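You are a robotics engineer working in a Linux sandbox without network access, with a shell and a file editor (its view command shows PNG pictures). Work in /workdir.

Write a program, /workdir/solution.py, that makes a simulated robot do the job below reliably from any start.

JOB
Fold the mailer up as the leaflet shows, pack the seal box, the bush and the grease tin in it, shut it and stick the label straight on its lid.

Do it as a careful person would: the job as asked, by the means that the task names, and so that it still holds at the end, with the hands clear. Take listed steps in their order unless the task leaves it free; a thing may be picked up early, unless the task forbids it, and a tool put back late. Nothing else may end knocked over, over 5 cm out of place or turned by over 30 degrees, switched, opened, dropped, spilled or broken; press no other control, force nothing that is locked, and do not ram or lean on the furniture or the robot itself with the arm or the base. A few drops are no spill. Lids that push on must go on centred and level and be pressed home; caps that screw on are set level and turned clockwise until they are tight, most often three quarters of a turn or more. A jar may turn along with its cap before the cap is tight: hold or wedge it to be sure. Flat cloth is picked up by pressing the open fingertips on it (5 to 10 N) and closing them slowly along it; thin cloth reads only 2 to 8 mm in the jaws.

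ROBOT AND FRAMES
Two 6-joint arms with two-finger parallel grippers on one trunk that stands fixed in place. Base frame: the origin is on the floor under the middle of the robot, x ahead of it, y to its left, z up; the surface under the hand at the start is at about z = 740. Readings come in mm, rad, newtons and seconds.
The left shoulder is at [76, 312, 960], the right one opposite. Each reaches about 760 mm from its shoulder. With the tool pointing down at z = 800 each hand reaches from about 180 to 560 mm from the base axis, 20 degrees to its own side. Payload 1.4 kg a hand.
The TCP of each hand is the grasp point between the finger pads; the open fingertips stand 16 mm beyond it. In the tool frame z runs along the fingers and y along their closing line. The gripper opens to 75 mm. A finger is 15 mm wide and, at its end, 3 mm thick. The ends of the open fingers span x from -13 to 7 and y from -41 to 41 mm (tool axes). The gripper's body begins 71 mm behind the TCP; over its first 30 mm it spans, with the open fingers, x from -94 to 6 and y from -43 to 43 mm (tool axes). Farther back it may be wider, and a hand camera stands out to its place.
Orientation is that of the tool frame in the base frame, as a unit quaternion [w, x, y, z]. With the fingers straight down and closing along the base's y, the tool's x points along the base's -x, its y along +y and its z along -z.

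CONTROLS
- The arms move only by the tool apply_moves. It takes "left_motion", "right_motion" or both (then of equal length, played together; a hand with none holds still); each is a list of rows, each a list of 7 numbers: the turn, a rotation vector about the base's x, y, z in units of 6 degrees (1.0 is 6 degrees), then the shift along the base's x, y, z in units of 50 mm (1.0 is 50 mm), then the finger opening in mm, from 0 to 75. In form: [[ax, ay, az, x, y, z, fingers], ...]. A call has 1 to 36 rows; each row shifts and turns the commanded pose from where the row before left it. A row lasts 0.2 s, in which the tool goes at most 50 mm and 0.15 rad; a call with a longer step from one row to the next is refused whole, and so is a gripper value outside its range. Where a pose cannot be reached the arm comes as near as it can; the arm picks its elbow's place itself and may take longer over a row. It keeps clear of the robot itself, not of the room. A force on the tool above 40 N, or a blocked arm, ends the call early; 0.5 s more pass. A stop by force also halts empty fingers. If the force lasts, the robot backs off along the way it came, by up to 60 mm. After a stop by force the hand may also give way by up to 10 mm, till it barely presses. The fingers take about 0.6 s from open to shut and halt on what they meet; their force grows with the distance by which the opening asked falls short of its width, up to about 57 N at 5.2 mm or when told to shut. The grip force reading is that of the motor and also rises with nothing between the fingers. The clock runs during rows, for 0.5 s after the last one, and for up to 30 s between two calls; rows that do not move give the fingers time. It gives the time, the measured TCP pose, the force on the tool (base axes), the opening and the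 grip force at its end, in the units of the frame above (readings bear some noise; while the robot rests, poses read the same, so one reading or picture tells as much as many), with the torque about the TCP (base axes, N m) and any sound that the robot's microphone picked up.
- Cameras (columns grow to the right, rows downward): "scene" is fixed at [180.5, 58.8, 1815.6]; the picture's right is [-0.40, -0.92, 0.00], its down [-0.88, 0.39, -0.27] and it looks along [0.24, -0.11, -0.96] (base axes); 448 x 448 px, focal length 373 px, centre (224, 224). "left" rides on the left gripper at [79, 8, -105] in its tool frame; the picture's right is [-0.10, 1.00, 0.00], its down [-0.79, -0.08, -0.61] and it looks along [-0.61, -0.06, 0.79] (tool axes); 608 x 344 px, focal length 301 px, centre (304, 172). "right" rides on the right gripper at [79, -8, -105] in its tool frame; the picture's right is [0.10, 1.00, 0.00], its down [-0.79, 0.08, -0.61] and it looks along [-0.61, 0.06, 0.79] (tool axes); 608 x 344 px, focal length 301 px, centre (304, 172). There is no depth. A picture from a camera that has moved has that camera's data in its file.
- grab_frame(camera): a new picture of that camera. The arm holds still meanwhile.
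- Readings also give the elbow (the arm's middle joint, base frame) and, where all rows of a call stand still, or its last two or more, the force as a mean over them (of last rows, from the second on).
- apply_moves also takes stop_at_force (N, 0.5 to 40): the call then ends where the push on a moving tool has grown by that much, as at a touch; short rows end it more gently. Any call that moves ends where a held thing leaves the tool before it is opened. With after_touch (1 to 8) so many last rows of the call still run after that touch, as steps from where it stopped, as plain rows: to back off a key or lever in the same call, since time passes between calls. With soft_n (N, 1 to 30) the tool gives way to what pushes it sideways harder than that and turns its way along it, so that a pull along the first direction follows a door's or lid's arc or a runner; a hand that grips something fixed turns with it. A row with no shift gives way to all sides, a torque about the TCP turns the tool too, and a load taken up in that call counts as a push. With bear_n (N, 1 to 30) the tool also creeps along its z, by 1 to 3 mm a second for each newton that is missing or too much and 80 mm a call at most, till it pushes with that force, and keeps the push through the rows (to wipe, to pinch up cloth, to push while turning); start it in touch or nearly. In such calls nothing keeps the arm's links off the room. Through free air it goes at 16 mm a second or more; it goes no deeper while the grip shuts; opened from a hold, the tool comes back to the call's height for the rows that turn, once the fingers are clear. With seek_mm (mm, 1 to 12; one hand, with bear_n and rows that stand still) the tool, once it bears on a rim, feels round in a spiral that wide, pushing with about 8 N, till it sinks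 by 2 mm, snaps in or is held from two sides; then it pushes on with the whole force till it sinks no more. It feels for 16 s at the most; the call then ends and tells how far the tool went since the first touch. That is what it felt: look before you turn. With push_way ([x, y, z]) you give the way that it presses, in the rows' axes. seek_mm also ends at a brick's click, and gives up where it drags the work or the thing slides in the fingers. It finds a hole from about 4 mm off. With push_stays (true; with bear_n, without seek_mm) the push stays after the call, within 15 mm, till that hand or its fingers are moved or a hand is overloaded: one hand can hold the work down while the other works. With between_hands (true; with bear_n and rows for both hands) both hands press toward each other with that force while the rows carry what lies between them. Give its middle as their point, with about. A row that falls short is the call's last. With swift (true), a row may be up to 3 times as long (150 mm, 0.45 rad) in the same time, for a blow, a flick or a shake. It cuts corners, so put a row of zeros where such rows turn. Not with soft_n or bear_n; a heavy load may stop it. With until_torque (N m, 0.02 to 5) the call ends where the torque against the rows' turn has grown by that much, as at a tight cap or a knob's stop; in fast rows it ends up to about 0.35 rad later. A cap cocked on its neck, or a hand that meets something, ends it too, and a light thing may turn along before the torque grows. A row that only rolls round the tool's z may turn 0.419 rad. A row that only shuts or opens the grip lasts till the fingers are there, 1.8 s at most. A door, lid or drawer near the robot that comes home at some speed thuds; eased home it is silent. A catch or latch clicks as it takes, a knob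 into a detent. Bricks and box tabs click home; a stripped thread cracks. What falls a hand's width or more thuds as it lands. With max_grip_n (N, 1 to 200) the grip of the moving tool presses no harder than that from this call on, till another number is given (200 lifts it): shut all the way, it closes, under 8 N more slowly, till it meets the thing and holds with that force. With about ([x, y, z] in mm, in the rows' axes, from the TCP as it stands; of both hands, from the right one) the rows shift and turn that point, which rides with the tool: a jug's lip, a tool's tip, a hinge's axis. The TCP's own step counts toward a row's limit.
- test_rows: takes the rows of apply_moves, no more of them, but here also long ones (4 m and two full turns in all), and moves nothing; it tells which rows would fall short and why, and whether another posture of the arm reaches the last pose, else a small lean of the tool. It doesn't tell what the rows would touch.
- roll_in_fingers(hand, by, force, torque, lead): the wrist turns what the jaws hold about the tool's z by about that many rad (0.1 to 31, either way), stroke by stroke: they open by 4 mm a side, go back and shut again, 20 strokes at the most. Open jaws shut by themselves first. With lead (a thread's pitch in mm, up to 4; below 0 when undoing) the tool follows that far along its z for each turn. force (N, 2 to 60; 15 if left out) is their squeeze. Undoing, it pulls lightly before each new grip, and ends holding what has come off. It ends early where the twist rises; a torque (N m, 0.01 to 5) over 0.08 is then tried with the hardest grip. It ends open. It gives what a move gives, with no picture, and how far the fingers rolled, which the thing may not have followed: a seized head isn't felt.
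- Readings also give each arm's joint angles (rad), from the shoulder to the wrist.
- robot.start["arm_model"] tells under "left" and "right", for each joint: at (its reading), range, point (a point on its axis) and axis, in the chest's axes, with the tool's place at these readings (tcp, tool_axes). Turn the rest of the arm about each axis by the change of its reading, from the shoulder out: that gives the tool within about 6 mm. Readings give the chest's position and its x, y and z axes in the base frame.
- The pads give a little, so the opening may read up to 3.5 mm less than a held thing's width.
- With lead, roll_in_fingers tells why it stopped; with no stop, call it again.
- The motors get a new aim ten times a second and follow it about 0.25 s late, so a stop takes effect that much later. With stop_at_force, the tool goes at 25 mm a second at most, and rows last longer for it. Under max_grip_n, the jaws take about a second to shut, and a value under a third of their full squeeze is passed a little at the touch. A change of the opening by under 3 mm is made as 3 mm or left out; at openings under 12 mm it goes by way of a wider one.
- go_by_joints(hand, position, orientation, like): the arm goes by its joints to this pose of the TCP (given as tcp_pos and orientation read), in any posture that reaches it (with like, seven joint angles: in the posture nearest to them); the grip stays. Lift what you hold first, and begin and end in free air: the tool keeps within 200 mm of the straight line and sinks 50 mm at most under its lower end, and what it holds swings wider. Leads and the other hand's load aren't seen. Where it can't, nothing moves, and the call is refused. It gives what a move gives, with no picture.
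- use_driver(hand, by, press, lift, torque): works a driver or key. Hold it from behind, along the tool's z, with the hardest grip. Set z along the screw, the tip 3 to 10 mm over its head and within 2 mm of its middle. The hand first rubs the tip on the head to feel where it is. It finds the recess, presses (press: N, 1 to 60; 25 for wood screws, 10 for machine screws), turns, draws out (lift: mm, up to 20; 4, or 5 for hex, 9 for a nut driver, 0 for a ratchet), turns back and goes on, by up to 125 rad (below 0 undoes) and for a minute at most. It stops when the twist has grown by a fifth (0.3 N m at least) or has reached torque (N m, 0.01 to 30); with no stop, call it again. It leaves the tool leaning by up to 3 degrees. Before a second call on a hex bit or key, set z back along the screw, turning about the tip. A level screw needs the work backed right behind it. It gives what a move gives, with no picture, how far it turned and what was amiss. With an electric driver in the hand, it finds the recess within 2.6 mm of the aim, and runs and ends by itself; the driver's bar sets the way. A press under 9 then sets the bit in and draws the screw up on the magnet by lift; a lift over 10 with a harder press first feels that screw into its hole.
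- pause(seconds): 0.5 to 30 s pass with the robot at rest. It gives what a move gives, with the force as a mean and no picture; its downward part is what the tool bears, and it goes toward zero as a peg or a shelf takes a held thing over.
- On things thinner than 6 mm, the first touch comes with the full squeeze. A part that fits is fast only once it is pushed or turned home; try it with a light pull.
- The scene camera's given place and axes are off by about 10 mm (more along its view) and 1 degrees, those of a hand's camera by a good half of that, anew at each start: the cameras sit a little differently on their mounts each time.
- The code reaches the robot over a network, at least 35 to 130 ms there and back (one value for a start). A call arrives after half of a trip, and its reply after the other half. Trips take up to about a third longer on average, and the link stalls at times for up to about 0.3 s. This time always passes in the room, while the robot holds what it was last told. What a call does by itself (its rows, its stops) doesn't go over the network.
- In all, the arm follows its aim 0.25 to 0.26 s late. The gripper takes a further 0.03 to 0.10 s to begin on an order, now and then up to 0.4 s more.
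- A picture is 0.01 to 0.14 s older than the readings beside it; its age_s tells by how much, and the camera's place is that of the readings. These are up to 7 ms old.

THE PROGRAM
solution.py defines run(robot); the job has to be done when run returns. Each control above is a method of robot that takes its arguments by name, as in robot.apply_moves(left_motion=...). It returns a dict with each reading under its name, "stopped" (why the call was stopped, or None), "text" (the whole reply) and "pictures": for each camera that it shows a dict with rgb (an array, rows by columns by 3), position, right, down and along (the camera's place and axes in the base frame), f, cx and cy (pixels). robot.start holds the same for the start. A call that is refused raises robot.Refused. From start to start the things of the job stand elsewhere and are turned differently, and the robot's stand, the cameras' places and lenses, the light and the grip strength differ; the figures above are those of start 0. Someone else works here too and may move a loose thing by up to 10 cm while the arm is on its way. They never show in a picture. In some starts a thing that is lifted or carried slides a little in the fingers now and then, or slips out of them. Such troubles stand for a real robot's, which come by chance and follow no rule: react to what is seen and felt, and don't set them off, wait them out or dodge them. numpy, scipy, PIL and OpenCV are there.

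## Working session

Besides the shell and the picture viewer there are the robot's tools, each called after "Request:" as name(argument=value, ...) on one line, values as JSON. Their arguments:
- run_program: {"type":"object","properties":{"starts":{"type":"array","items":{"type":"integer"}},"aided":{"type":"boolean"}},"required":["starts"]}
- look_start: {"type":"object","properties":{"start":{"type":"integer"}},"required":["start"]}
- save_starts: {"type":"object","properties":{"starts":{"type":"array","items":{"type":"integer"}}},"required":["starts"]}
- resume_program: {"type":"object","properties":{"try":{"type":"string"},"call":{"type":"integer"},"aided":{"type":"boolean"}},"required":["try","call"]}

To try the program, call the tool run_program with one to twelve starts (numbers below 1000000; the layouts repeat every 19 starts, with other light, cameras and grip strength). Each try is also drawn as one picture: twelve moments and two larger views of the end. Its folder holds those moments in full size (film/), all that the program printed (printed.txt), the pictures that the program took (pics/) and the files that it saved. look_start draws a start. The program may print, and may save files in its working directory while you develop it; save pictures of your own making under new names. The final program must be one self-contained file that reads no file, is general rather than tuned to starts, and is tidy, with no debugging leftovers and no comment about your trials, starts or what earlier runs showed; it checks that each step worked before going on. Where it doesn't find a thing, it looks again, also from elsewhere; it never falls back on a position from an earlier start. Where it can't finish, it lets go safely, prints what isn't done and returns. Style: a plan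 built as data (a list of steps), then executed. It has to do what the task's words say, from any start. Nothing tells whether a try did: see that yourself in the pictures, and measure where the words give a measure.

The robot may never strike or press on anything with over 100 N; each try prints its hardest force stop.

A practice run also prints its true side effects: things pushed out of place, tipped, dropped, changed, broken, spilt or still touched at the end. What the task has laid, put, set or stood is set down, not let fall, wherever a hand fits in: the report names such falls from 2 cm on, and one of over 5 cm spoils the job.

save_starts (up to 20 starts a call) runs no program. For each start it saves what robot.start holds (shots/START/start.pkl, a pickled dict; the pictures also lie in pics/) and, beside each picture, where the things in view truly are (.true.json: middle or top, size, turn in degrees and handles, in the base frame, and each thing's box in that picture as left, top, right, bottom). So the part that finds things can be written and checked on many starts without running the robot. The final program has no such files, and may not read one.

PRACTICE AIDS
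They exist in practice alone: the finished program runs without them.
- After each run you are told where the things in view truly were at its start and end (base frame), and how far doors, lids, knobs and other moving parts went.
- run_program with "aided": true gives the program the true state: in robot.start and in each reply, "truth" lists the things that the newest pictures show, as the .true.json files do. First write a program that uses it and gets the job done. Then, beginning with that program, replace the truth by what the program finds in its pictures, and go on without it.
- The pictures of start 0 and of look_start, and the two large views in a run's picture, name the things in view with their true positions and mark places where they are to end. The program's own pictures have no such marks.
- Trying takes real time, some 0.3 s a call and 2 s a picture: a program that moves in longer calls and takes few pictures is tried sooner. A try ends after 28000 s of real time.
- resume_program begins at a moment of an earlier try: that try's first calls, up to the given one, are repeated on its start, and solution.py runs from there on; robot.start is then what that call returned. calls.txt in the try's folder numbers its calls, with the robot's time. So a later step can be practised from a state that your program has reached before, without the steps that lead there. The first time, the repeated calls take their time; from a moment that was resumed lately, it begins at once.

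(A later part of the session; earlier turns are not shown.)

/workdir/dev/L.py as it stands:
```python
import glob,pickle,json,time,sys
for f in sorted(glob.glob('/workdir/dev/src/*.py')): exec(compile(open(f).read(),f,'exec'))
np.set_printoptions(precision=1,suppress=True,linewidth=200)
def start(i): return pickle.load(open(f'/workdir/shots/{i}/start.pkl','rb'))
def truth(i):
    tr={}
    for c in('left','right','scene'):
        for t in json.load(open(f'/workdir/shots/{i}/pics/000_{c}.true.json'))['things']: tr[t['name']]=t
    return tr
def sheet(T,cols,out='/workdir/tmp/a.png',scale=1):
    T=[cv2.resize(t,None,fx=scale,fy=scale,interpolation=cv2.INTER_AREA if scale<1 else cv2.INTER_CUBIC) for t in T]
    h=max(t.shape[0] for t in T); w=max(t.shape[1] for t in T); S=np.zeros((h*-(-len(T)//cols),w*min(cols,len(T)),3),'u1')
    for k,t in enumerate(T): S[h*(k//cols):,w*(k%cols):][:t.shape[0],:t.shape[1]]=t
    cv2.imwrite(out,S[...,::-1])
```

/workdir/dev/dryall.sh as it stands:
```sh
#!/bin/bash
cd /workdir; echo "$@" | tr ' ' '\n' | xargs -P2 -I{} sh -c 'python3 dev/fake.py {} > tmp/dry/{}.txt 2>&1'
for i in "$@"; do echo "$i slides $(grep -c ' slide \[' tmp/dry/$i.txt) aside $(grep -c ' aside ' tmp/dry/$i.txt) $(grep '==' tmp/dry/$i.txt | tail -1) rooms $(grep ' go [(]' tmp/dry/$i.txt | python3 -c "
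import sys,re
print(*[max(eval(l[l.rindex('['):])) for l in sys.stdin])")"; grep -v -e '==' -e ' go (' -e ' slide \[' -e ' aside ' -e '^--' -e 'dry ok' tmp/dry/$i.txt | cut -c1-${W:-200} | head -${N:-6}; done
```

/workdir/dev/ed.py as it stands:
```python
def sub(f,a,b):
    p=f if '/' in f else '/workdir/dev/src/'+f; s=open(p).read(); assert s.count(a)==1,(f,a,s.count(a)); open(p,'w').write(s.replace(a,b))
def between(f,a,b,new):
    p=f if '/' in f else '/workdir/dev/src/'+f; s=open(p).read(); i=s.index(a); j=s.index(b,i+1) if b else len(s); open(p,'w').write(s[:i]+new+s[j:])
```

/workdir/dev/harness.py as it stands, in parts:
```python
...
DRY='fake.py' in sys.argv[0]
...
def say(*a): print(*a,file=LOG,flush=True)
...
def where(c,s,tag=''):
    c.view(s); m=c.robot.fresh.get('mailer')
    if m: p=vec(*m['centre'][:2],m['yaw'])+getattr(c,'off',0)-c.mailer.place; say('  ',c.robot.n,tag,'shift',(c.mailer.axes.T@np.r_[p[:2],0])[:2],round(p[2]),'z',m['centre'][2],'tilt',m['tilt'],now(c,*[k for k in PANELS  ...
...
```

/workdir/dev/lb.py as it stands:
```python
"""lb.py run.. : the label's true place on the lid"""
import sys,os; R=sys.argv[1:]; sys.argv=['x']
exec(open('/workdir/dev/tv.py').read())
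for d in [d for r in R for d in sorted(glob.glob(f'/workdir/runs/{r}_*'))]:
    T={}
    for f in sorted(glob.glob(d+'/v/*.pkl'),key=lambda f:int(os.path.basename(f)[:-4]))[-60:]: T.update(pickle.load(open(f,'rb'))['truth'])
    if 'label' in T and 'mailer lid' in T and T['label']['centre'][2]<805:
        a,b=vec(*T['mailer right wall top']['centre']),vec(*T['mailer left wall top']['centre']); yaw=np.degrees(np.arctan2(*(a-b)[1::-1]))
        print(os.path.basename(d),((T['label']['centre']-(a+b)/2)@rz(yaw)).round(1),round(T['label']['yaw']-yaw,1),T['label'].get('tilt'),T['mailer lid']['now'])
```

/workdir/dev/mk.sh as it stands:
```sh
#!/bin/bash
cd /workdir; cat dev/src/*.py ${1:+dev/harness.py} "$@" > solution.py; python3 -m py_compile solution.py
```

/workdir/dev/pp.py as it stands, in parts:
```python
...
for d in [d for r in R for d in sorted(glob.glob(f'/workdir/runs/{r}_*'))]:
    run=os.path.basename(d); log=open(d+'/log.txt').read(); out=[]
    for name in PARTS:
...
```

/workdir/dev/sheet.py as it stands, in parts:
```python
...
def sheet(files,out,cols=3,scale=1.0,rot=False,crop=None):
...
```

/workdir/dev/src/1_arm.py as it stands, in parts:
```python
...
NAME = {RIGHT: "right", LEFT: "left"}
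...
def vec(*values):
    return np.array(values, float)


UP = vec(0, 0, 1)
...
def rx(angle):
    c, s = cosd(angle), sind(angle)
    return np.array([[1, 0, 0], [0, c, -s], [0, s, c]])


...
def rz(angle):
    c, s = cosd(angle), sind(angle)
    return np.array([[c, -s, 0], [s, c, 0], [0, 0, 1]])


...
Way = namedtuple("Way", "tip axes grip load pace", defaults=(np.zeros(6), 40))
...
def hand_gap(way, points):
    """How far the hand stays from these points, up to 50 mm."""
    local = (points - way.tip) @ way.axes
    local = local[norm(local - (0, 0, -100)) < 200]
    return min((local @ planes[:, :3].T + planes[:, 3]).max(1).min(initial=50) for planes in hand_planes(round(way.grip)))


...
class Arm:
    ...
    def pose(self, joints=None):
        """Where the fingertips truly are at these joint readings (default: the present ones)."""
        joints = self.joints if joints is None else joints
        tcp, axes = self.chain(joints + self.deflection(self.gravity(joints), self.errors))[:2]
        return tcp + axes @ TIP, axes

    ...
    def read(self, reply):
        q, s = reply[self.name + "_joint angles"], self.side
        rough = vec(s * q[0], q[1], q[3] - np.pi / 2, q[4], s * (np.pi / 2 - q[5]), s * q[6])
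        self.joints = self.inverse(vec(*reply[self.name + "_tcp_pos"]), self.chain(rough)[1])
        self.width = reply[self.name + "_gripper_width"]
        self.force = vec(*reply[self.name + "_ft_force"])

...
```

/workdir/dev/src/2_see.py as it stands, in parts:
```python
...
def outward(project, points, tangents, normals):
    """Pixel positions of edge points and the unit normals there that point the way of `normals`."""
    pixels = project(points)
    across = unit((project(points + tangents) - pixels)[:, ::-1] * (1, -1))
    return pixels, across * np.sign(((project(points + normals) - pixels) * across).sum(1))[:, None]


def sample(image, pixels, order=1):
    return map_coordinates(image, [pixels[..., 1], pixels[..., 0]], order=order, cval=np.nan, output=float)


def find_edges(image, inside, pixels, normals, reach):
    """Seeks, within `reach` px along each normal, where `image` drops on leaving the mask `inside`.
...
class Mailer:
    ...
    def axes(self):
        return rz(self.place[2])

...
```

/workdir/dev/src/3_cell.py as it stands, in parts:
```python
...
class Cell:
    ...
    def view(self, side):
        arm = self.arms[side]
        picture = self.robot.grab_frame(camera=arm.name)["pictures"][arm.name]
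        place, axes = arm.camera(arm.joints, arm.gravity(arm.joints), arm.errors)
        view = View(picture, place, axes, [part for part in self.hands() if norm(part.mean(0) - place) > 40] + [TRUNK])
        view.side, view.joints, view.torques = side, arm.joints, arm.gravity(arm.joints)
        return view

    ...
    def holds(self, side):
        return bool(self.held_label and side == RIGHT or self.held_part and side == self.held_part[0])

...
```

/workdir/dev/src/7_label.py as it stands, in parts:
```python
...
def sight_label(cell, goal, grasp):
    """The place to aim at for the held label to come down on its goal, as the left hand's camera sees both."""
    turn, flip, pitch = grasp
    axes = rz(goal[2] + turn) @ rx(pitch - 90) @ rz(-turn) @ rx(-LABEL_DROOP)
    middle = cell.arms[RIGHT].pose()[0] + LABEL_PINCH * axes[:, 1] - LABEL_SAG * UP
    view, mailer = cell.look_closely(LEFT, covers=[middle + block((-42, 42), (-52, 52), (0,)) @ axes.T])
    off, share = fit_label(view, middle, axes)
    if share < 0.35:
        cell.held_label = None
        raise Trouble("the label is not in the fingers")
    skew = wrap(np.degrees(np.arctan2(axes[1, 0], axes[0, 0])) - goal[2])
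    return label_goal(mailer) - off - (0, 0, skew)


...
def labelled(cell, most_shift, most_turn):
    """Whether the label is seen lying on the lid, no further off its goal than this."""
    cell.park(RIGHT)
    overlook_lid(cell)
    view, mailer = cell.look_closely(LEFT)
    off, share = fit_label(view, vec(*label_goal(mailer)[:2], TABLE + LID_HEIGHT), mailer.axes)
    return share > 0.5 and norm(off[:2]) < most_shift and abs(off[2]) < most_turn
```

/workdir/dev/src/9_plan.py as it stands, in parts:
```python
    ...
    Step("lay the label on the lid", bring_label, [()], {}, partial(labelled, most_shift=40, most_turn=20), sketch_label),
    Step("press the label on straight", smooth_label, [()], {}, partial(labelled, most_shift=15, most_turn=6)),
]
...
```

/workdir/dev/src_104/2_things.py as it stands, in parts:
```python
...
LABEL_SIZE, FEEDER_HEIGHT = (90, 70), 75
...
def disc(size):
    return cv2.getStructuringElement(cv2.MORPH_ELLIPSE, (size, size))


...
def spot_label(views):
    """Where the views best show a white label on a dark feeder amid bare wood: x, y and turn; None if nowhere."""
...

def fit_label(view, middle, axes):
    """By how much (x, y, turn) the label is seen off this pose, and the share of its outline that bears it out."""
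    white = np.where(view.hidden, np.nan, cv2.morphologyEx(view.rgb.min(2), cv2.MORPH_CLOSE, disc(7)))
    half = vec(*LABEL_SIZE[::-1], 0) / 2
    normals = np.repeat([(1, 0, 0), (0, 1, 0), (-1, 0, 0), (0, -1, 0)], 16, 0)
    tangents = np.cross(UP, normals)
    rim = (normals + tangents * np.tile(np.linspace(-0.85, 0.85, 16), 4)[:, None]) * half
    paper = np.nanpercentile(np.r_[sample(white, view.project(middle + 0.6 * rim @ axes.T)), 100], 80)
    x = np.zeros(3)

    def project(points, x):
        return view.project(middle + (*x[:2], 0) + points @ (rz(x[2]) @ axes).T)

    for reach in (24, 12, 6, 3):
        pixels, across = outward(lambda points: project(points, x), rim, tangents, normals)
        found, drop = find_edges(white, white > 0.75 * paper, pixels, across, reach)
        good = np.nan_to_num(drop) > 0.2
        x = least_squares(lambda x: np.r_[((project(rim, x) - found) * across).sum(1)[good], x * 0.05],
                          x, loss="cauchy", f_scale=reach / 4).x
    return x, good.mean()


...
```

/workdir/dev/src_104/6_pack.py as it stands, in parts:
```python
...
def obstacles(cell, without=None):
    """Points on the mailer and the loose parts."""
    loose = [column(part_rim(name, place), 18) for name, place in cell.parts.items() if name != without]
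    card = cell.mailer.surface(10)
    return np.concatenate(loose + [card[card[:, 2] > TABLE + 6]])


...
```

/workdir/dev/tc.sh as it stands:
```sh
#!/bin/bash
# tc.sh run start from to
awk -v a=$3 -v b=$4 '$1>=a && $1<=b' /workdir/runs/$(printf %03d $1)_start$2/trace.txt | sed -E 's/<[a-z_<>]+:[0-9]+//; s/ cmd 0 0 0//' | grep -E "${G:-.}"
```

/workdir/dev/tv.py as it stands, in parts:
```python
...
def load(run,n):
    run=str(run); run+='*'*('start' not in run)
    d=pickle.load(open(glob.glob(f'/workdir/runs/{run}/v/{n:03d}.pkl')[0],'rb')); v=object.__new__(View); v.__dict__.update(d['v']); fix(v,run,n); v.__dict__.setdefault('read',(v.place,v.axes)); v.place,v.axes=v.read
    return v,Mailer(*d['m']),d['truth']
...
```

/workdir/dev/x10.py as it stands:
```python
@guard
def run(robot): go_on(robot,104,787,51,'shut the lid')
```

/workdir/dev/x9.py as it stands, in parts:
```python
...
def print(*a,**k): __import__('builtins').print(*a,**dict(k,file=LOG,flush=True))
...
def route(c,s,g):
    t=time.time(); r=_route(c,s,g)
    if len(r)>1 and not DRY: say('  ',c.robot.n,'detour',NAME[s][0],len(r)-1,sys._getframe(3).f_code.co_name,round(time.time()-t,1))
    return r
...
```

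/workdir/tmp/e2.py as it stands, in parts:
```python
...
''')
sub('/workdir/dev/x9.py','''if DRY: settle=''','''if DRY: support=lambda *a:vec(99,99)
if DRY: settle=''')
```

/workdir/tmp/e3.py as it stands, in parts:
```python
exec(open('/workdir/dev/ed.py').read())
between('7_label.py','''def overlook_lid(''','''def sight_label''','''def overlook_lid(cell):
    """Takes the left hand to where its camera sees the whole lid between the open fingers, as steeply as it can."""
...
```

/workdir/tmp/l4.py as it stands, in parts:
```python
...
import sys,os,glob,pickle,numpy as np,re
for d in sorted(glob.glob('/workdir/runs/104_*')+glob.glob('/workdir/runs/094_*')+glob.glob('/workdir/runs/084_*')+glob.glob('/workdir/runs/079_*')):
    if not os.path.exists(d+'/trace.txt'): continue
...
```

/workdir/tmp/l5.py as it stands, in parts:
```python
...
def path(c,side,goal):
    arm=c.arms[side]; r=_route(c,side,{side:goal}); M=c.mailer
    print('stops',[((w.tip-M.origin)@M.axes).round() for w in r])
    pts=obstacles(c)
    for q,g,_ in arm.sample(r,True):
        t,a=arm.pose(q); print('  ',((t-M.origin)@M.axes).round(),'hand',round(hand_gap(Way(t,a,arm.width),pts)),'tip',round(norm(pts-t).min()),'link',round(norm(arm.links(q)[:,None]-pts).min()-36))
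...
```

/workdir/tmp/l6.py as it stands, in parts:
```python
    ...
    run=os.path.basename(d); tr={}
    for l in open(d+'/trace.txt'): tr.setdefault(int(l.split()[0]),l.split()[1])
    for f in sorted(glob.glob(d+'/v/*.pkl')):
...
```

Request:
resume_program(try="runs/104_start51", call=787, aided=true)

```text
start 51: the program ran to its end; ended at 1713 s after 194 calls; force stops 3, the hardest at 81 N; side effects: none; picture: runs/105_start51/film.png
truly, at the start (base frame, mm): mailer middle [260.0, 97.0, 741.0], turned -83.0 degrees; seal box middle [537.0, 339.0, 748.0], turned -95.0 degrees; mailer inside top [264.0, 97.0, 743.0], turned -83.0 degrees; bush middle [351.0, 343.0, 749.0], turned 130.0 degrees; grease tin middle [421.0, 273.0, 749.0], turned -163.0 degrees; label middle [384.0, -376.0, 815.0], turned -127.0 degrees; mailer right outer wall middle [274.0, -23.0, 741.0], turned to -0.0 degrees (shut 90.0, open 0.0); mailer right wall top middle [278.0, -55.0, 741.0], turned to 0.0 degrees (shut 90.0, open 0.0); mailer right inner wall middle [282.0, -87.0, 741.0], turned to 0.0 degrees (shut 90.0, open 0.0); mailer right front ear middle [192.0, -24.0, 741.0], turned to -0.0 degrees (shut 90.0, open 0.0); mailer right back ear middle [355.0, -3.0, 741.0], turned to 0.0 degrees (shut 90.0, open 0.0); mailer front wall middle [177.0, 87.0, 741.0], turned to 0.0 degrees (shut 90.0, open 0.0); mailer back wall middle [343.0, 107.0, 741.0], turned to -0.0 degrees (shut 90.0, open 0.0); mailer right lid wing middle [437.0, 17.0, 741.0], turned to 0.0 degrees (shut 90.0, open 0.0); mailer left inner wall middle [237.0, 281.0, 741.0], turned to 0.0 degrees (shut 90.0, open 0.0); mailer left wall top middle [241.0, 249.0, 741.0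], turned to 0.0 degrees (shut 90.0, open 0.0)
truly, at the end (base frame, mm): label middle [301.0, -331.0, 740.0], turned -94.0 degrees; label feeder middle [414.0, -399.0, 777.0], turned -127.0 degrees; mailer left wall top middle [437.0, 166.0, 801.0], turned to 82.5 degrees (shut 90.0, open 0.0); mailer left outer wall middle [437.0, 170.0, 771.0], turned to 89.6 degrees (shut 90.0, open 0.0); mailer left inner wall middle [437.0, 163.0, 772.0], turned to 96.7 degrees (shut 90.0, open 0.0); mailer left lid wing middle [439.0, 157.0, 777.0], turned to 92.3 degrees (shut 90.0, open 0.0); mailer front wall middle [391.0, 74.0, 771.0], turned to 89.4 degrees (shut 90.0, open 0.0); mailer tuck flap middle [394.0, 74.0, 770.0], turned to 88.1 degrees (shut 90.0, open 0.0); mailer lid middle [446.0, 79.0, 798.0], turned to 91.5 degrees (shut 90.0, open 0.0); mailer back wall middle [498.0, 84.0, 771.0], turned to 91.0 degrees (shut 90.0, open 0.0); mailer right wall top middle [453.0, -8.0, 801.0], turned to 84.9 degrees (shut 90.0, open 0.0); mailer right inner wall middle [453.0, -5.0, 772.0], turned to 94.4 degrees (shut 90.0, open 0.0); mailer right outer wall middle [453.0, -12.0, 771.0], turned to 89.6 degrees (shut 90.0, open 0.0)
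truly, parts that move: mailer right outer wall turns from 90 (shut) to 0 (open) degrees: -0 at the start, -0.1 to 90.8 on the way, 89.6 at the end; mailer right wall top turns from 90 (shut) to 0 (open) degrees: 0 at the start, -0.2 to 96.6 on the way, 84.9 at the end; mailer right inner wall turns from 90 (shut) to 0 (open) degrees: 0 at the start, 0 to 110.7 on the way, 94.4 at the end; mailer right front ear turns from 90 (shut) to 0 (open) degrees: -0 at the start, -0 to 164.1 on the way, 89.6 at the end; mailer right back ear turns from 90 (shut) to 0 (open) degrees: 0 at the start, -6 to 170.8 on the way, 89.6 at the end; mailer front wall turns from 90 (shut) to 0 (open) degrees: 0 at the start, 0 to 123.4 on the way, 89.4 at the end; mailer back wall turns from 90 (shut) to 0 (open) degrees: -0 at the start, -0 to 138.7 on the way, 91 at the end; mailer right lid wing turns from 90 (shut) to 0 (open) degrees: 0 at the start, -1.1 to 158.8 on the way, 92.6 at the end
```

```bash
cd /workdir; dev/lg.py 105 51 | cut -c1-200 | head -50; G='take_label|lay_label|travel' dev/tc.sh 105 51 830 860 | cut -c1-110 | head -30
```

```text
#### 51 
788 go (-1,) [-14, 28]
aim l [-4 -7 -2] 0.0
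809 watch l=10.8/11.7 tf=114.9/117.7 w 75 40 [-1 -5 2]
820 watch l=73.2/73.4 tf=115.2/144.2 w 75 39 [7 4 -1]
830 at [453 49 -80] err [-1 0 0] sh 0.9 fw=89/89 bw=91/90 l=92/85 tf=/86
=830 t=1443 shut lid ok
831 go () [27]
834 label fit [0 -1 0] 0.98
834 detour r 1 bring_label 0.5
839 detour r 1 bring_label 0.9
843 lid fit [4 2 0] [0 0 1] [145 194]
843 label fit [1 1 0] 0.34
raised in [sight_label:2074, lay_label:2093, bring_label:2120]
lay label on lid: label is not in fingers
847 detour r 1 look 0.7
857 lid fit [2 4 0] [0 0 1] [337 426]
857 label fit [9 2 1] 0.08
=857 t=1511 lay label on lid FAILED
858 go () [27]
raised in [look_at_label:2035, take_label:2041, bring_label:2116]
lay label on lid: label is not on its feeder
877 lid fit [2 2 0] [0 0 1] [357 452]
877 label fit [9 2 1] 0.08
=877 t=1545 lay label on lid FAILED
878 go () [27]
raised in [look_at_label:2035, take_label:2041, bring_label:2116]
lay label on lid: label is not on its feeder
899 lid fit [2 2 0] [0 0 1] [355 450]
899 label fit [9 1 0] 0.12
=899 t=1582 lay label on lid FAILED
899 slide [451 61 -78] [438 95 -84]
917 go () [28]
raised in [look_at_label:2035, take_label:2041, bring_label:2116]
lay label on lid: label is not on its feeder
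936 lid fit [3 3 0] [0 0 1] [354 445]
936 label fit [9 1 1] 0.06
=936 t=1636 lay label on lid FAILED
937 go () [27]
raised in [look_at_label:2035, take_label:2041, bring_label:2116]
lay label on lid: label is not on its feeder
958 lid fit [3 2 0] [0 0 1] [359 448]
958 label fit [9 1 1] 0.12
=958 t=1673 lay label on lid FAILED
959 go () [27]
raised in [look_at_label:2035, take_label:2041, bring_label:2116]
lay label on lid: label is not on its feeder
980 lid fit [2 4 0] [0 0 1] [361 452]
980 label fit [9 1 1] 0.05
=980 t=1709 lay label on lid FAILED
831 travel:11 R at 150 -84 214 err 0 1 -1 F 1 -2 0 w 75 g 0
831 travel:11 L at -152 -88 215 err -2 -3 0 F 2 1 1 w 73 g 0
832 travel:11 L at -345 -92 191 err 0 0 1 F 0 1 2 w 0 g 40
833 travel:11 R at 402 -147 164 err -1 -1 1 F 0 1 0 w 75 g 0
835 travel:11 R at 366 -172 124 err -1 1 0 F 0 -1 0 w 26 g 0
836 take_label:7 R at 366 -174 81 err 1 0 1 F -1 0 -2 w 26 g 0
837 take_label:8 R at 387 -163 74 err 0 0 -1 F -1 0 -1 w 26 g 0
838 take_label:9 R at 387 -164 79 err 1 -1 4 F 0 0 -1 w 0 g 32
839 take_label:11 R at 396 -159 134 err 1 0 -1 F 0 0 0 w 0 g 32
840 travel:11 R at 23 -24 142 err 0 -1 1 F -1 1 -1 w 0 g 32
841 lay_label:12 R at 22 -24 113 err 0 0 -2 F -1 1 -1 w 0 g 32
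842 travel:11 L at -72 33 166 err 2 -1 0 F 0 3 0 w 75 g 0
848 travel:11 R at 150 -85 213 err 0 0 -2 F 1 -1 1 w 75 g 0
848 travel:11 L at -150 -84 215 err 0 1 0 F 1 0 0 w 75 g 0
851 travel:11 R at 166 0 182 err 1 0 2 F 0 4 1 w 75 g 0
851 travel:11 L at -165 -1 179 err 0 -1 -1 F -1 1 1 w 75 g 0
855 travel:11 R at 399 -245 190 err 1 3 0 F 2 0 0 w 0 g 58
856 travel:11 L at -65 0 182 err 1 0 1 F 1 0 1 w 75 g 0
858 travel:11 R at 148 -85 213 err -2 0 -2 F -1 3 1 w 75 g 0
858 travel:11 L at -151 -83 214 err -1 2 -1 F -1 -1 0 w 75 g 0
859 travel:11 L at -346 -92 190 err 0 0 0 F 0 -1 -1 w 0 g 45
860 travel:11 R at 404 -147 163 err 0 -1 1 F 0 0 -1 w 75 g 0
```

```bash
cd /workdir; cat > tmp/l9.py <<'E'
import sys,os; sys.argv=['x']
exec(open('/workdir/dev/tv.py').read())
v,m,T=load('105_start51',843); print(T['label'])
im=v.rgb.copy(); im[v.hidden]=im[v.hidden]//2+(80,0,0)
v2=load('105_start51',857)[0]
sheet([im[::-1,::-1],v2.rgb[::-1,::-1]],2,scale=1.2)
E
python3 tmp/l9.py
```

```text
{'name': 'label', 'centre': [462.0, 35.0, 837.0], 'size': [70.0, 90.0, 0.0], 'yaw': -81.0, 'tilt': 28, 'foot_top_z': [814.0, 859.0], 'n': 843}
```

View /workdir/tmp/a.png

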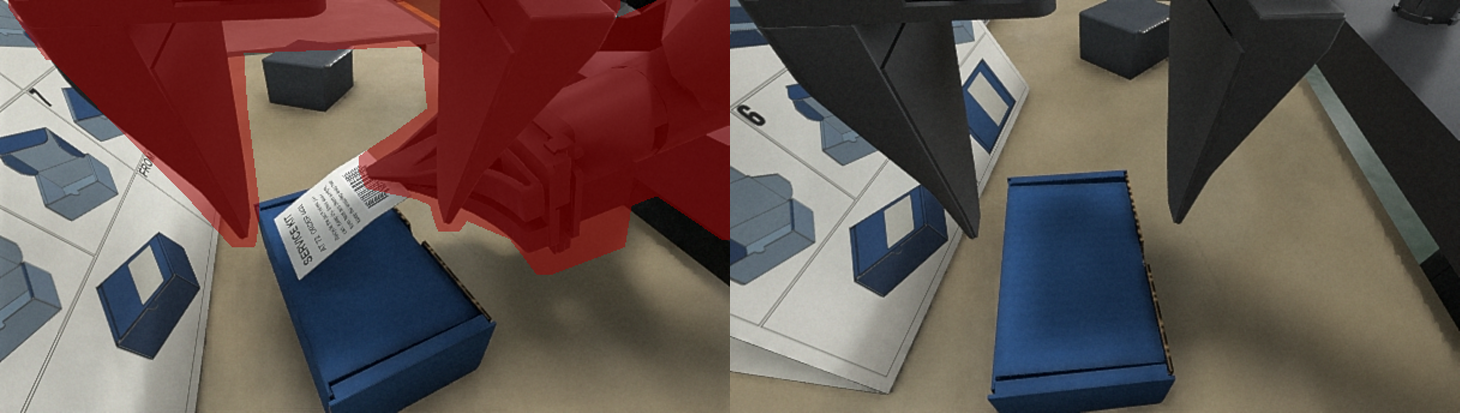

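```bash
cd /workdir; sed -n '14,30p' dev/src/2_see.py; cat > tmp/l10.py <<'E'
import sys,os; sys.argv=['x']
exec(open('/workdir/dev/tv.py').read())
old={}; exec(open('/workdir/dev/src_104/2_things.py').read(),dict(globals()),old); fit_old=old['fit_label']
def fit_new(view, middle, axes):
    blank = cv2.morphologyEx(view.rgb, cv2.MORPH_CLOSE, disc(7)).astype(np.float32) + 8
    white, tint = np.where(view.hidden, np.nan, blank.min(2)), np.log(blank[..., 0] / blank[..., 2])
    half = vec(*LABEL_SIZE[::-1], 0) / 2
    normals = np.repeat([(1, 0, 0), (0, 1, 0), (-1, 0, 0), (0, -1, 0)], 16, 0)
    tangents = np.cross(UP, normals)
    rim = (normals + tangents * np.tile(np.linspace(-0.85, 0.85, 16), 4)[:, None]) * half
    within = view.project(middle + 0.6 * rim @ axes.T)
    paper = np.nanpercentile(np.r_[sample(white, within), 100], 80)
    shaded = abs(tint - np.nanmedian(np.r_[sample(tint, within), 0]).clip(-0.25, 0.25)) < 0.15
    inside = white > np.where(shaded, LOW, 0.75) * paper
    x = np.zeros(3)
    def project(points, x):
        return view.project(middle + (*x[:2], 0) + points @ (rz(x[2]) @ axes).T)
    for reach in (24, 12, 6, 3):
        pixels, across = outward(lambda points: project(points, x), rim, tangents, normals)
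        found, drop = find_edges(white, inside, pixels, across, reach)
        good = np.nan_to_num(drop) > 0.2
        x = least_squares(lambda x: np.r_[((project(rim, x) - found) * across).sum(1)[good], x * 0.05], x, loss="cauchy", f_scale=reach / 4).x
    global IM; IM=view.rgb.copy(); IM[inside]=IM[inside]//2+(0,120,0)
    for p,g in zip(project(rim,x),good): cv2.circle(IM,tuple(int(a) for a in p),1,(255,255*int(g),0),-1)
    c=view.project(middle).astype(int).clip(90,(518,254)); IM=IM[c[1]-90:c[1]+90,c[0]-90:c[0]+90][::-1,::-1]
    return x, good.mean(), np.nanmean(sample(inside.astype('f4'),project(.6*rim,x)))
LOW=.5; ims=[]
for d in sorted(glob.glob('/workdir/runs/10[45]_*')+glob.glob('/workdir/runs/094_*')):
    run=os.path.basename(d); L=open(d+'/trace.txt').read().split('\n'); o=[]
    for tag,pat in (('feeder','travel.*<look_at_label'),('held','travel.*<(lay_label|overlook_lid).* L at'),('lid','travel.*<labelled.* L at')):
        ns=[int(l.split()[0])+1 for l in L if re.search(pat,l)]
        if not ns: continue
        v,m,T=load(run,ns[0]); t=T.get('label')
        if not t: continue
        off=np.array(re.search(r'^off \[(.*)\]',open(d.replace('105','104')+'/log.txt').read(),re.M)[1].split(),float)
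        mid=vec(*t['centre'])+(*off[:2],0); ax=rz(t['yaw']+off[2])@rx(-t['tilt']*(tag=='held'))
        if tag=='feeder':
            p=spot_label([v])
            if p is None: continue
            mid,ax=vec(*p[:2],815),rz(p[2])
        a=fit_old(v,mid,ax); b=fit_new(v,mid,ax); o.append(f'{tag} {a[1]:.2f}>{b[1]:.2f} in {b[2]:.2f} d{(b[0]-a[0]).round(1)}')
        if tag=='held': ims.append(IM)
    if o: print(run,*o)
sheet(ims,7)
E
python3 tmp/l10.py
```

```text
def find_edges(image, inside, pixels, normals, reach):
    """Seeks, within `reach` px along each normal, where `image` drops on leaving the mask `inside`.

    Returns the places and the drops as a share of the level within (nan where nothing is seen).
    """
    steps = np.arange(-reach - 3, reach + 3.1, 0.5)
    probes = pixels[:, None] + normals[:, None] * steps[:, None]
    level = sample(image, probes)
    drop = (level[:, 3:-9] - level[:, 9:-3]) / np.maximum(level[:, 1:-11], 20)
    drop *= sample(inside, probes[:, 1:-11], 0)
    merit = np.minimum(np.nan_to_num(drop), 1) + 0.05 * np.nan_to_num(drop) - 0.35 * np.abs(steps[6:-6]) / reach
    rows, best = np.arange(len(pixels))[:, None], merit.argmax(1)[:, None]
    around = best + 6 + np.arange(-4, 4)
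    slope = np.nan_to_num(level[rows, around] - level[rows, around + 1]).clip(0) + 1e-6
    offset = (slope * (steps[around] + 0.25)).sum(1) / slope.sum(1)
    return pixels + normals * offset[:, None], drop[rows, best][:, 0]

094_start20 feeder 0.98>0.98 in 1.00 d[-0.  0. -0.] held 0.52>0.52 in 1.00 d[-0.  0. -0.] lid 1.00>1.00 in 1.00 d[0. 0. 0.]
094_start21 feeder 0.98>0.98 in 1.00 d[ 0.  0. -0.] held 0.64>0.64 in 1.00 d[0. 0. 0.] lid 1.00>1.00 in 1.00 d[ 0. -0.  0.]
094_start22 feeder 0.98>0.98 in 1.00 d[-0. -0. -0.] held 0.48>0.48 in 1.00 d[-0. -0. -0.] lid 1.00>1.00 in 1.00 d[0. 0. 0.]
094_start24 feeder 0.97>0.97 in 1.00 d[0. 0. 0.] held 0.61>0.59 in 1.00 d[-0.1 -0.2 -0.1] lid 1.00>1.00 in 1.00 d[ 0. -0. -0.]
094_start25 feeder 0.98>0.98 in 1.00 d[ 0. -0. -0.] held 0.00>0.00 in 0.00 d[0. 0. 0.] lid 0.14>0.25 in 0.79 d[ 4.  -7.3 -1.8]
094_start26 feeder 0.98>0.98 in 1.00 d[ 0. -0. -0.] held 0.52>0.52 in 0.91 d[ 0. -0. -0.] lid 1.00>1.00 in 1.00 d[-0.  0.  0.]
094_start31 feeder 0.97>0.97 in 1.00 d[-0. -0.  0.] held 0.77>0.77 in 0.91 d[ 0.1 -0.5  0.3] lid 1.00>1.00 in 1.00 d[ 0.  0. -0.]
104_start23 feeder 0.98>0.98 in 1.00 d[0. 0. 0.] held 0.78>0.78 in 1.00 d[ 0.  0. -0.] lid 1.00>1.00 in 1.00 d[0. 0. 0.]
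104_start28 feeder 1.00>1.00 in 1.00 d[-0.  0. -0.] held 0.59>0.59 in 0.92 d[0.1 0.1 0. ] lid 1.00>1.00 in 1.00 d[ 0.  0. -0.]
104_start30 feeder 0.98>0.98 in 1.00 d[-0.  0. -0.] held 0.80>0.78 in 1.00 d[-0. -0.  0.] lid 1.00>1.00 in 1.00 d[ 0. -0.  0.]
104_start34 feeder 0.98>0.98 in 1.00 d[ 0.  0. -0.] held 0.73>0.75 in 1.00 d[-0.   0.   0.2] lid 1.00>1.00 in 1.00 d[-0.  0.  0.]
104_start35 feeder 0.98>0.98 in 1.00 d[ 0. -0. -0.] held 0.55>0.55 in 0.91 d[ 0. -0.  0.] lid 1.00>1.00 in 1.00 d[0. 0. 0.]
104_start36 feeder 0.98>0.98 in 1.00 d[-0.  0. -0.] held 0.48>0.58 in 1.00 d[-0.  -0.1 -0.2] lid 1.00>1.00 in 1.00 d[-0. -0. -0.]
104_start39 feeder 0.98>0.98 in 1.00 d[-0. -0. -0.] held 0.55>0.55 in 1.00 d[0. 0. 0.] lid 0.73>0.73 in 1.00 d[0. 0. 0.]
104_start46 feeder 0.98>0.98 in 1.00 d[-0. -0.  0.] held 0.53>0.58 in 0.78 d[0.1 2.5 2.2] lid 1.00>1.00 in 1.00 d[ 0.  0. -0.]
104_start48 feeder 0.98>0.98 in 1.00 d[-0. -0.  0.] held 0.56>0.56 in 0.90 d[-0.  0. -0.] lid 1.00>1.00 in 1.00 d[ 0.  0. -0.]
104_start51 feeder 0.98>0.98 in 1.00 d[-0. -0.  0.] held 0.77>0.77 in 0.94 d[-0. -0. -0.]
104_start52 feeder 0.98>0.98 in 1.00 d[ 0. -0.  0.] held 0.72>0.72 in 0.91 d[-0. -0.  0.] lid 1.00>1.00 in 1.00 d[ 0. -0. -0.]
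105_start51 feeder 0.98>0.98 in 1.00 d[-0. -0.  0.] held 0.31>0.72 in 0.89 d[ 0.7 -2.4 -2.6]
```

View /workdir/tmp/a.png

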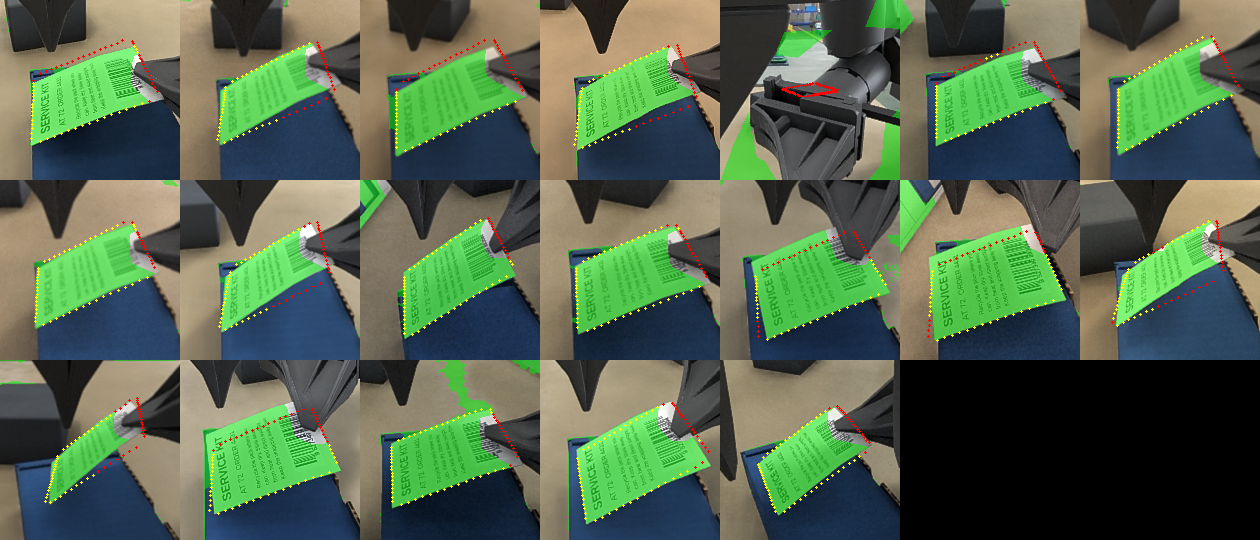

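```bash
cd /workdir; cat > tmp/e4.py <<'E'
exec(open('/workdir/dev/ed.py').read())
sub('2_things.py','''    white = np.where(view.hidden, np.nan, cv2.morphologyEx(view.rgb.min(2), cv2.MORPH_CLOSE, disc(7)))
''','''    unprinted = cv2.morphologyEx(view.rgb, cv2.MORPH_CLOSE, disc(7)) + 8.0
    white, tint = np.where(view.hidden, np.nan, unprinted.min(2)), np.log(unprinted[..., 0] / unprinted[..., 2])
''')
sub('2_things.py','''    paper = np.nanpercentile(np.r_[sample(white, view.project(middle + 0.6 * rim @ axes.T)), 100], 80)
''','''    within = view.project(middle + 0.6 * rim @ axes.T)
    neutral = abs(tint - np.nanmedian(np.r_[sample(tint, within), 0]).clip(-0.25, 0.25)) < 0.15
    paper = white > np.where(neutral, 0.5, 0.75) * np.nanpercentile(np.r_[sample(white, within), 100], 80)
''')
sub('2_things.py','find_edges(white, white > 0.75 * paper,','find_edges(white, paper,')
sub('7_label.py','share < 0.35','share < 0.22')
E
python3 tmp/e4.py; dev/mk.sh dev/x9.py dev/x10.py
```

```text
(no output)
```

Request:
resume_program(try="runs/104_start51", call=787, aided=true)

```text
start 51: the program ran to its end; ended at 1570 s after 93 calls; force stops 0; side effects: none; picture: runs/106_start51/film.png
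truly, at the start (base frame, mm): mailer middle [260.0, 97.0, 741.0], turned -83.0 degrees; seal box middle [537.0, 339.0, 748.0], turned -95.0 degrees; mailer inside top [264.0, 97.0, 743.0], turned -83.0 degrees; bush middle [351.0, 343.0, 749.0], turned 130.0 degrees; grease tin middle [421.0, 273.0, 749.0], turned -163.0 degrees; label middle [384.0, -376.0, 815.0], turned -127.0 degrees; mailer right outer wall middle [274.0, -23.0, 741.0], turned to -0.0 degrees (shut 90.0, open 0.0); mailer right wall top middle [278.0, -55.0, 741.0], turned to 0.0 degrees (shut 90.0, open 0.0); mailer right inner wall middle [282.0, -87.0, 741.0], turned to 0.0 degrees (shut 90.0, open 0.0); mailer right front ear middle [192.0, -24.0, 741.0], turned to -0.0 degrees (shut 90.0, open 0.0); mailer right back ear middle [355.0, -3.0, 741.0], turned to 0.0 degrees (shut 90.0, open 0.0); mailer front wall middle [177.0, 87.0, 741.0], turned to 0.0 degrees (shut 90.0, open 0.0); mailer back wall middle [343.0, 107.0, 741.0], turned to -0.0 degrees (shut 90.0, open 0.0); mailer right lid wing middle [437.0, 17.0, 741.0], turned to 0.0 degrees (shut 90.0, open 0.0); mailer left inner wall middle [237.0, 281.0, 741.0], turned to 0.0 degrees (shut 90.0, open 0.0); mailer left wall top middle [241.0, 249.0, 741.0], turned to 0.0 degrees (shut 90.0, open 0.0)
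truly, at the end (base frame, mm): label middle [454.0, 28.0, 800.0], turned -79.0 degrees; label feeder middle [414.0, -399.0, 777.0], turned -127.0 degrees; mailer left wall top middle [429.0, 134.0, 801.0], turned to 82.0 degrees (shut 90.0, open 0.0); mailer left outer wall middle [429.0, 137.0, 771.0], turned to 89.6 degrees (shut 90.0, open 0.0); mailer left inner wall middle [430.0, 130.0, 772.0], turned to 97.2 degrees (shut 90.0, open 0.0); mailer left lid wing middle [432.0, 125.0, 777.0], turned to 92.3 degrees (shut 90.0, open 0.0); mailer lid middle [448.0, 48.0, 798.0], turned to 91.5 degrees (shut 90.0, open 0.0); mailer front wall middle [395.0, 37.0, 771.0], turned to 89.4 degrees (shut 90.0, open 0.0); mailer tuck flap middle [398.0, 38.0, 770.0], turned to 88.1 degrees (shut 90.0, open 0.0); mailer back wall middle [500.0, 59.0, 771.0], turned to 91.0 degrees (shut 90.0, open 0.0); mailer right wall top middle [466.0, -38.0, 801.0], turned to 84.9 degrees (shut 90.0, open 0.0); mailer right outer wall middle [467.0, -41.0, 771.0], turned to 89.5 degrees (shut 90.0, open 0.0); mailer right inner wall middle [465.0, -34.0, 772.0], turned to 94.4 degrees (shut 90.0, open 0.0); mailer right lid wing middle [465.0, -28.0, 777.0], turned to 92.6 degrees (shut 90.0, open 0.0)
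truly, parts that move: mailer right outer wall turns from 90 (shut) to 0 (open) degrees: -0 at the start, -0 to 90.2 on the way, 89.5 at the end; mailer right wall top turns from 90 (shut) to 0 (open) degrees: 0 at the start, 0 to 85.1 on the way, 84.9 at the end; mailer right inner wall turns from 90 (shut) to 0 (open) degrees: 0 at the start, 0 to 95.5 on the way, 94.4 at the end; mailer right front ear turns from 90 (shut) to 0 (open) degrees: -0 at the start, -0 to 89.7 on the way, 89.7 at the end; mailer right back ear turns from 90 (shut) to 0 (open) degrees: 0 at the start, 0 to 89.7 on the way, 89.7 at the end; mailer front wall turns from 90 (shut) to 0 (open) degrees: 0 at the start, 0 to 89.7 on the way, 89.4 at the end; mailer back wall turns from 90 (shut) to 0 (open) degrees: -0 at the start, -0 to 91.3 on the way, 91 at the end; mailer right lid wing turns from 90 (shut) to 0 (open) degrees: 0 at the start, 0 to 92.6 on the way, 92.6 at the end
```

```bash
cd /workdir; dev/lg.py 106 51 | cut -c1-200 | head -40; python3 dev/lb.py 106
```

```text
#### 51 
788 go (-1,) [-14, 28]
aim l [-5 -6 -2] 0.0
809 watch l=9.7/10.8 tf=116.8/119.2 w 75 41 [-2 -5 2]
!! 817 [stopped in row 2 (left hand): held thing left tool
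822 watch l=71.1/71.8 tf=116.3/144.0 w 75 41 [4 2 0]
832 at [448 48 -78] err [-1 1 0] sh 0.89 fw=89/89 bw=91/90 l=92/85 tf=/87
=832 t=1447 shut lid ok
833 go () [30]
836 label fit [0 -1 0] 0.98
836 detour r 1 bring_label 0.7
841 detour r 1 bring_label 0.6
845 lid fit [2 1 0] [0 0 2] [132 180]
845 label fit [1 5 1] 0.73
861 lid fit [2 3 0] [0 0 1] [384 466]
861 label fit [2 0 -2] 1.0
=861 t=1524 lay label on lid ok
862 go () [19]
869 detour l 1 look 0.5
879 lid fit [2 3 0] [0 0 1] [378 465]
879 label fit [1 0 -2] 1.0
=879 t=1566 press label on straight ok
106_start51 [20.9  2.1 -1. ] -1.1 3 91.5
```

```bash
cd /workdir; cat > tmp/e5.py <<'E'
exec(open('/workdir/dev/ed.py').read())
sub('/workdir/dev/x9.py','''    if len(r)>1 and not DRY''','''    a=c.arms[s]; P=obstacles(c); G=[round(hand_gap(Way(*a.pose(q),max(w,a.width*c.holds(s))),P)) for q,w,_ in a.sample(r,True)]
    if min(G)<6: say('  ',c.robot.n,'tight',NAME[s][0],sys._getframe(3).f_code.co_name,sys._getframe(2).f_code.co_name,np.argmin(G),len(G),min(G))
    if len(r)>1 and not DRY''')
E
python3 tmp/e5.py; dev/mk.sh dev/x9.py; time OMP_NUM_THREADS=1 FAST=1 N=4 W=100 timeout 575 dev/dryall.sh 0 1 2 3 4 5 6 7 8 9 10 12 | sed 's/press the label on straight/END/'
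```

```text
0 slides 4 aside 2 == call 511 t=995 END ok rooms 21 31 21 26 27 26 30 46 34 24 6 30 33 60 36 59 19 28 36 36 29 35 23
   122 tight r judged_look home 0 6 2
1 slides 5 aside 3 == call 535 t=1019 END ok rooms 50 38 32 31 31 34 31 56 36 31 22 28 24 62 95 95 79 21 36 29 35 32 29
   133 tight r judged_look home 0 6 5
   267 tight r judged_look home 0 10 -3
2 slides 7 aside 2 == call 546 t=1057 END ok rooms 13 14 20 25 24 36 26 26 21 24 10 21 34 44 79 84 75 25 46 31 29 31 22
   134 tight l judged_look home 0 10 -21
3 slides 6 aside 2 == call 538 t=1023 END ok rooms 46 29 32 33 33 21 44 46 43 27 18 23 25 65 95 95 78 24 36 27 35 35 25
   122 tight r judged_look home 0 6 -2
4 slides 3 aside 1 == call 488 t=954 END ok rooms 41 49 24 16 16 32 34 31 27 22 46 34 47 68 78 79 60 26 41 41 27 31 21
5 slides 4 aside 4 == call 529 t=1031 END ok rooms 19 46 32 25 26 63 41 37 39 31 45 21 42 40 43 42 44 36 41 40 27 35 22
6 slides 6 aside 7 == call 589 t=1133 END ok rooms 41 26 39 30 30 26 34 22 29 19 29 64 24 61 86 73 81 28 41 29 36 45 29
7 slides 9 aside 2 == call 566 t=1094 END ok rooms 36 21 26 31 31 25 19 17 21 10 6 11 24 43 61 64 56 32 36 31 36 31 27
   111 tight r judged_look home 0 6 -7
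8 slides 7 aside 4 == call 567 t=1092 END ok rooms 41 29 30 34 33 29 17 22 21 21 21 16 17 26 56 56 56 11 41 28 34 28 28
   133 tight r judged_look home 0 6 -3
   310 tight r judged_look home 0 8 -6
9 slides 3 aside 2 == call 499 t=977 END ok rooms 51 41 17 31 31 11 26 48 26 28 21 21 41 70 42 39 39 21 41 41 32 31 27
10 slides 5 aside 1 == call 513 t=979 END ok rooms 39 36 19 22 21 31 29 42 37 24 26 50 31 66 95 95 75 11 24 30 34 44 26
12 slides 5 aside 3 == call 537 t=1026 END ok rooms 45 25 22 30 30 38 25 56 41 26 25 33 25 66 74 74 76 21 41 35 31 35 27
   133 tight r judged_look home 0 8 -1
real	9m15.339s
user	16m41.608s
sys	0m16.754s
```

```bash
cd /workdir; dev/mk.sh dev/x9.py; cp -r dev/src dev/src_107
```

```text
(no output)
```

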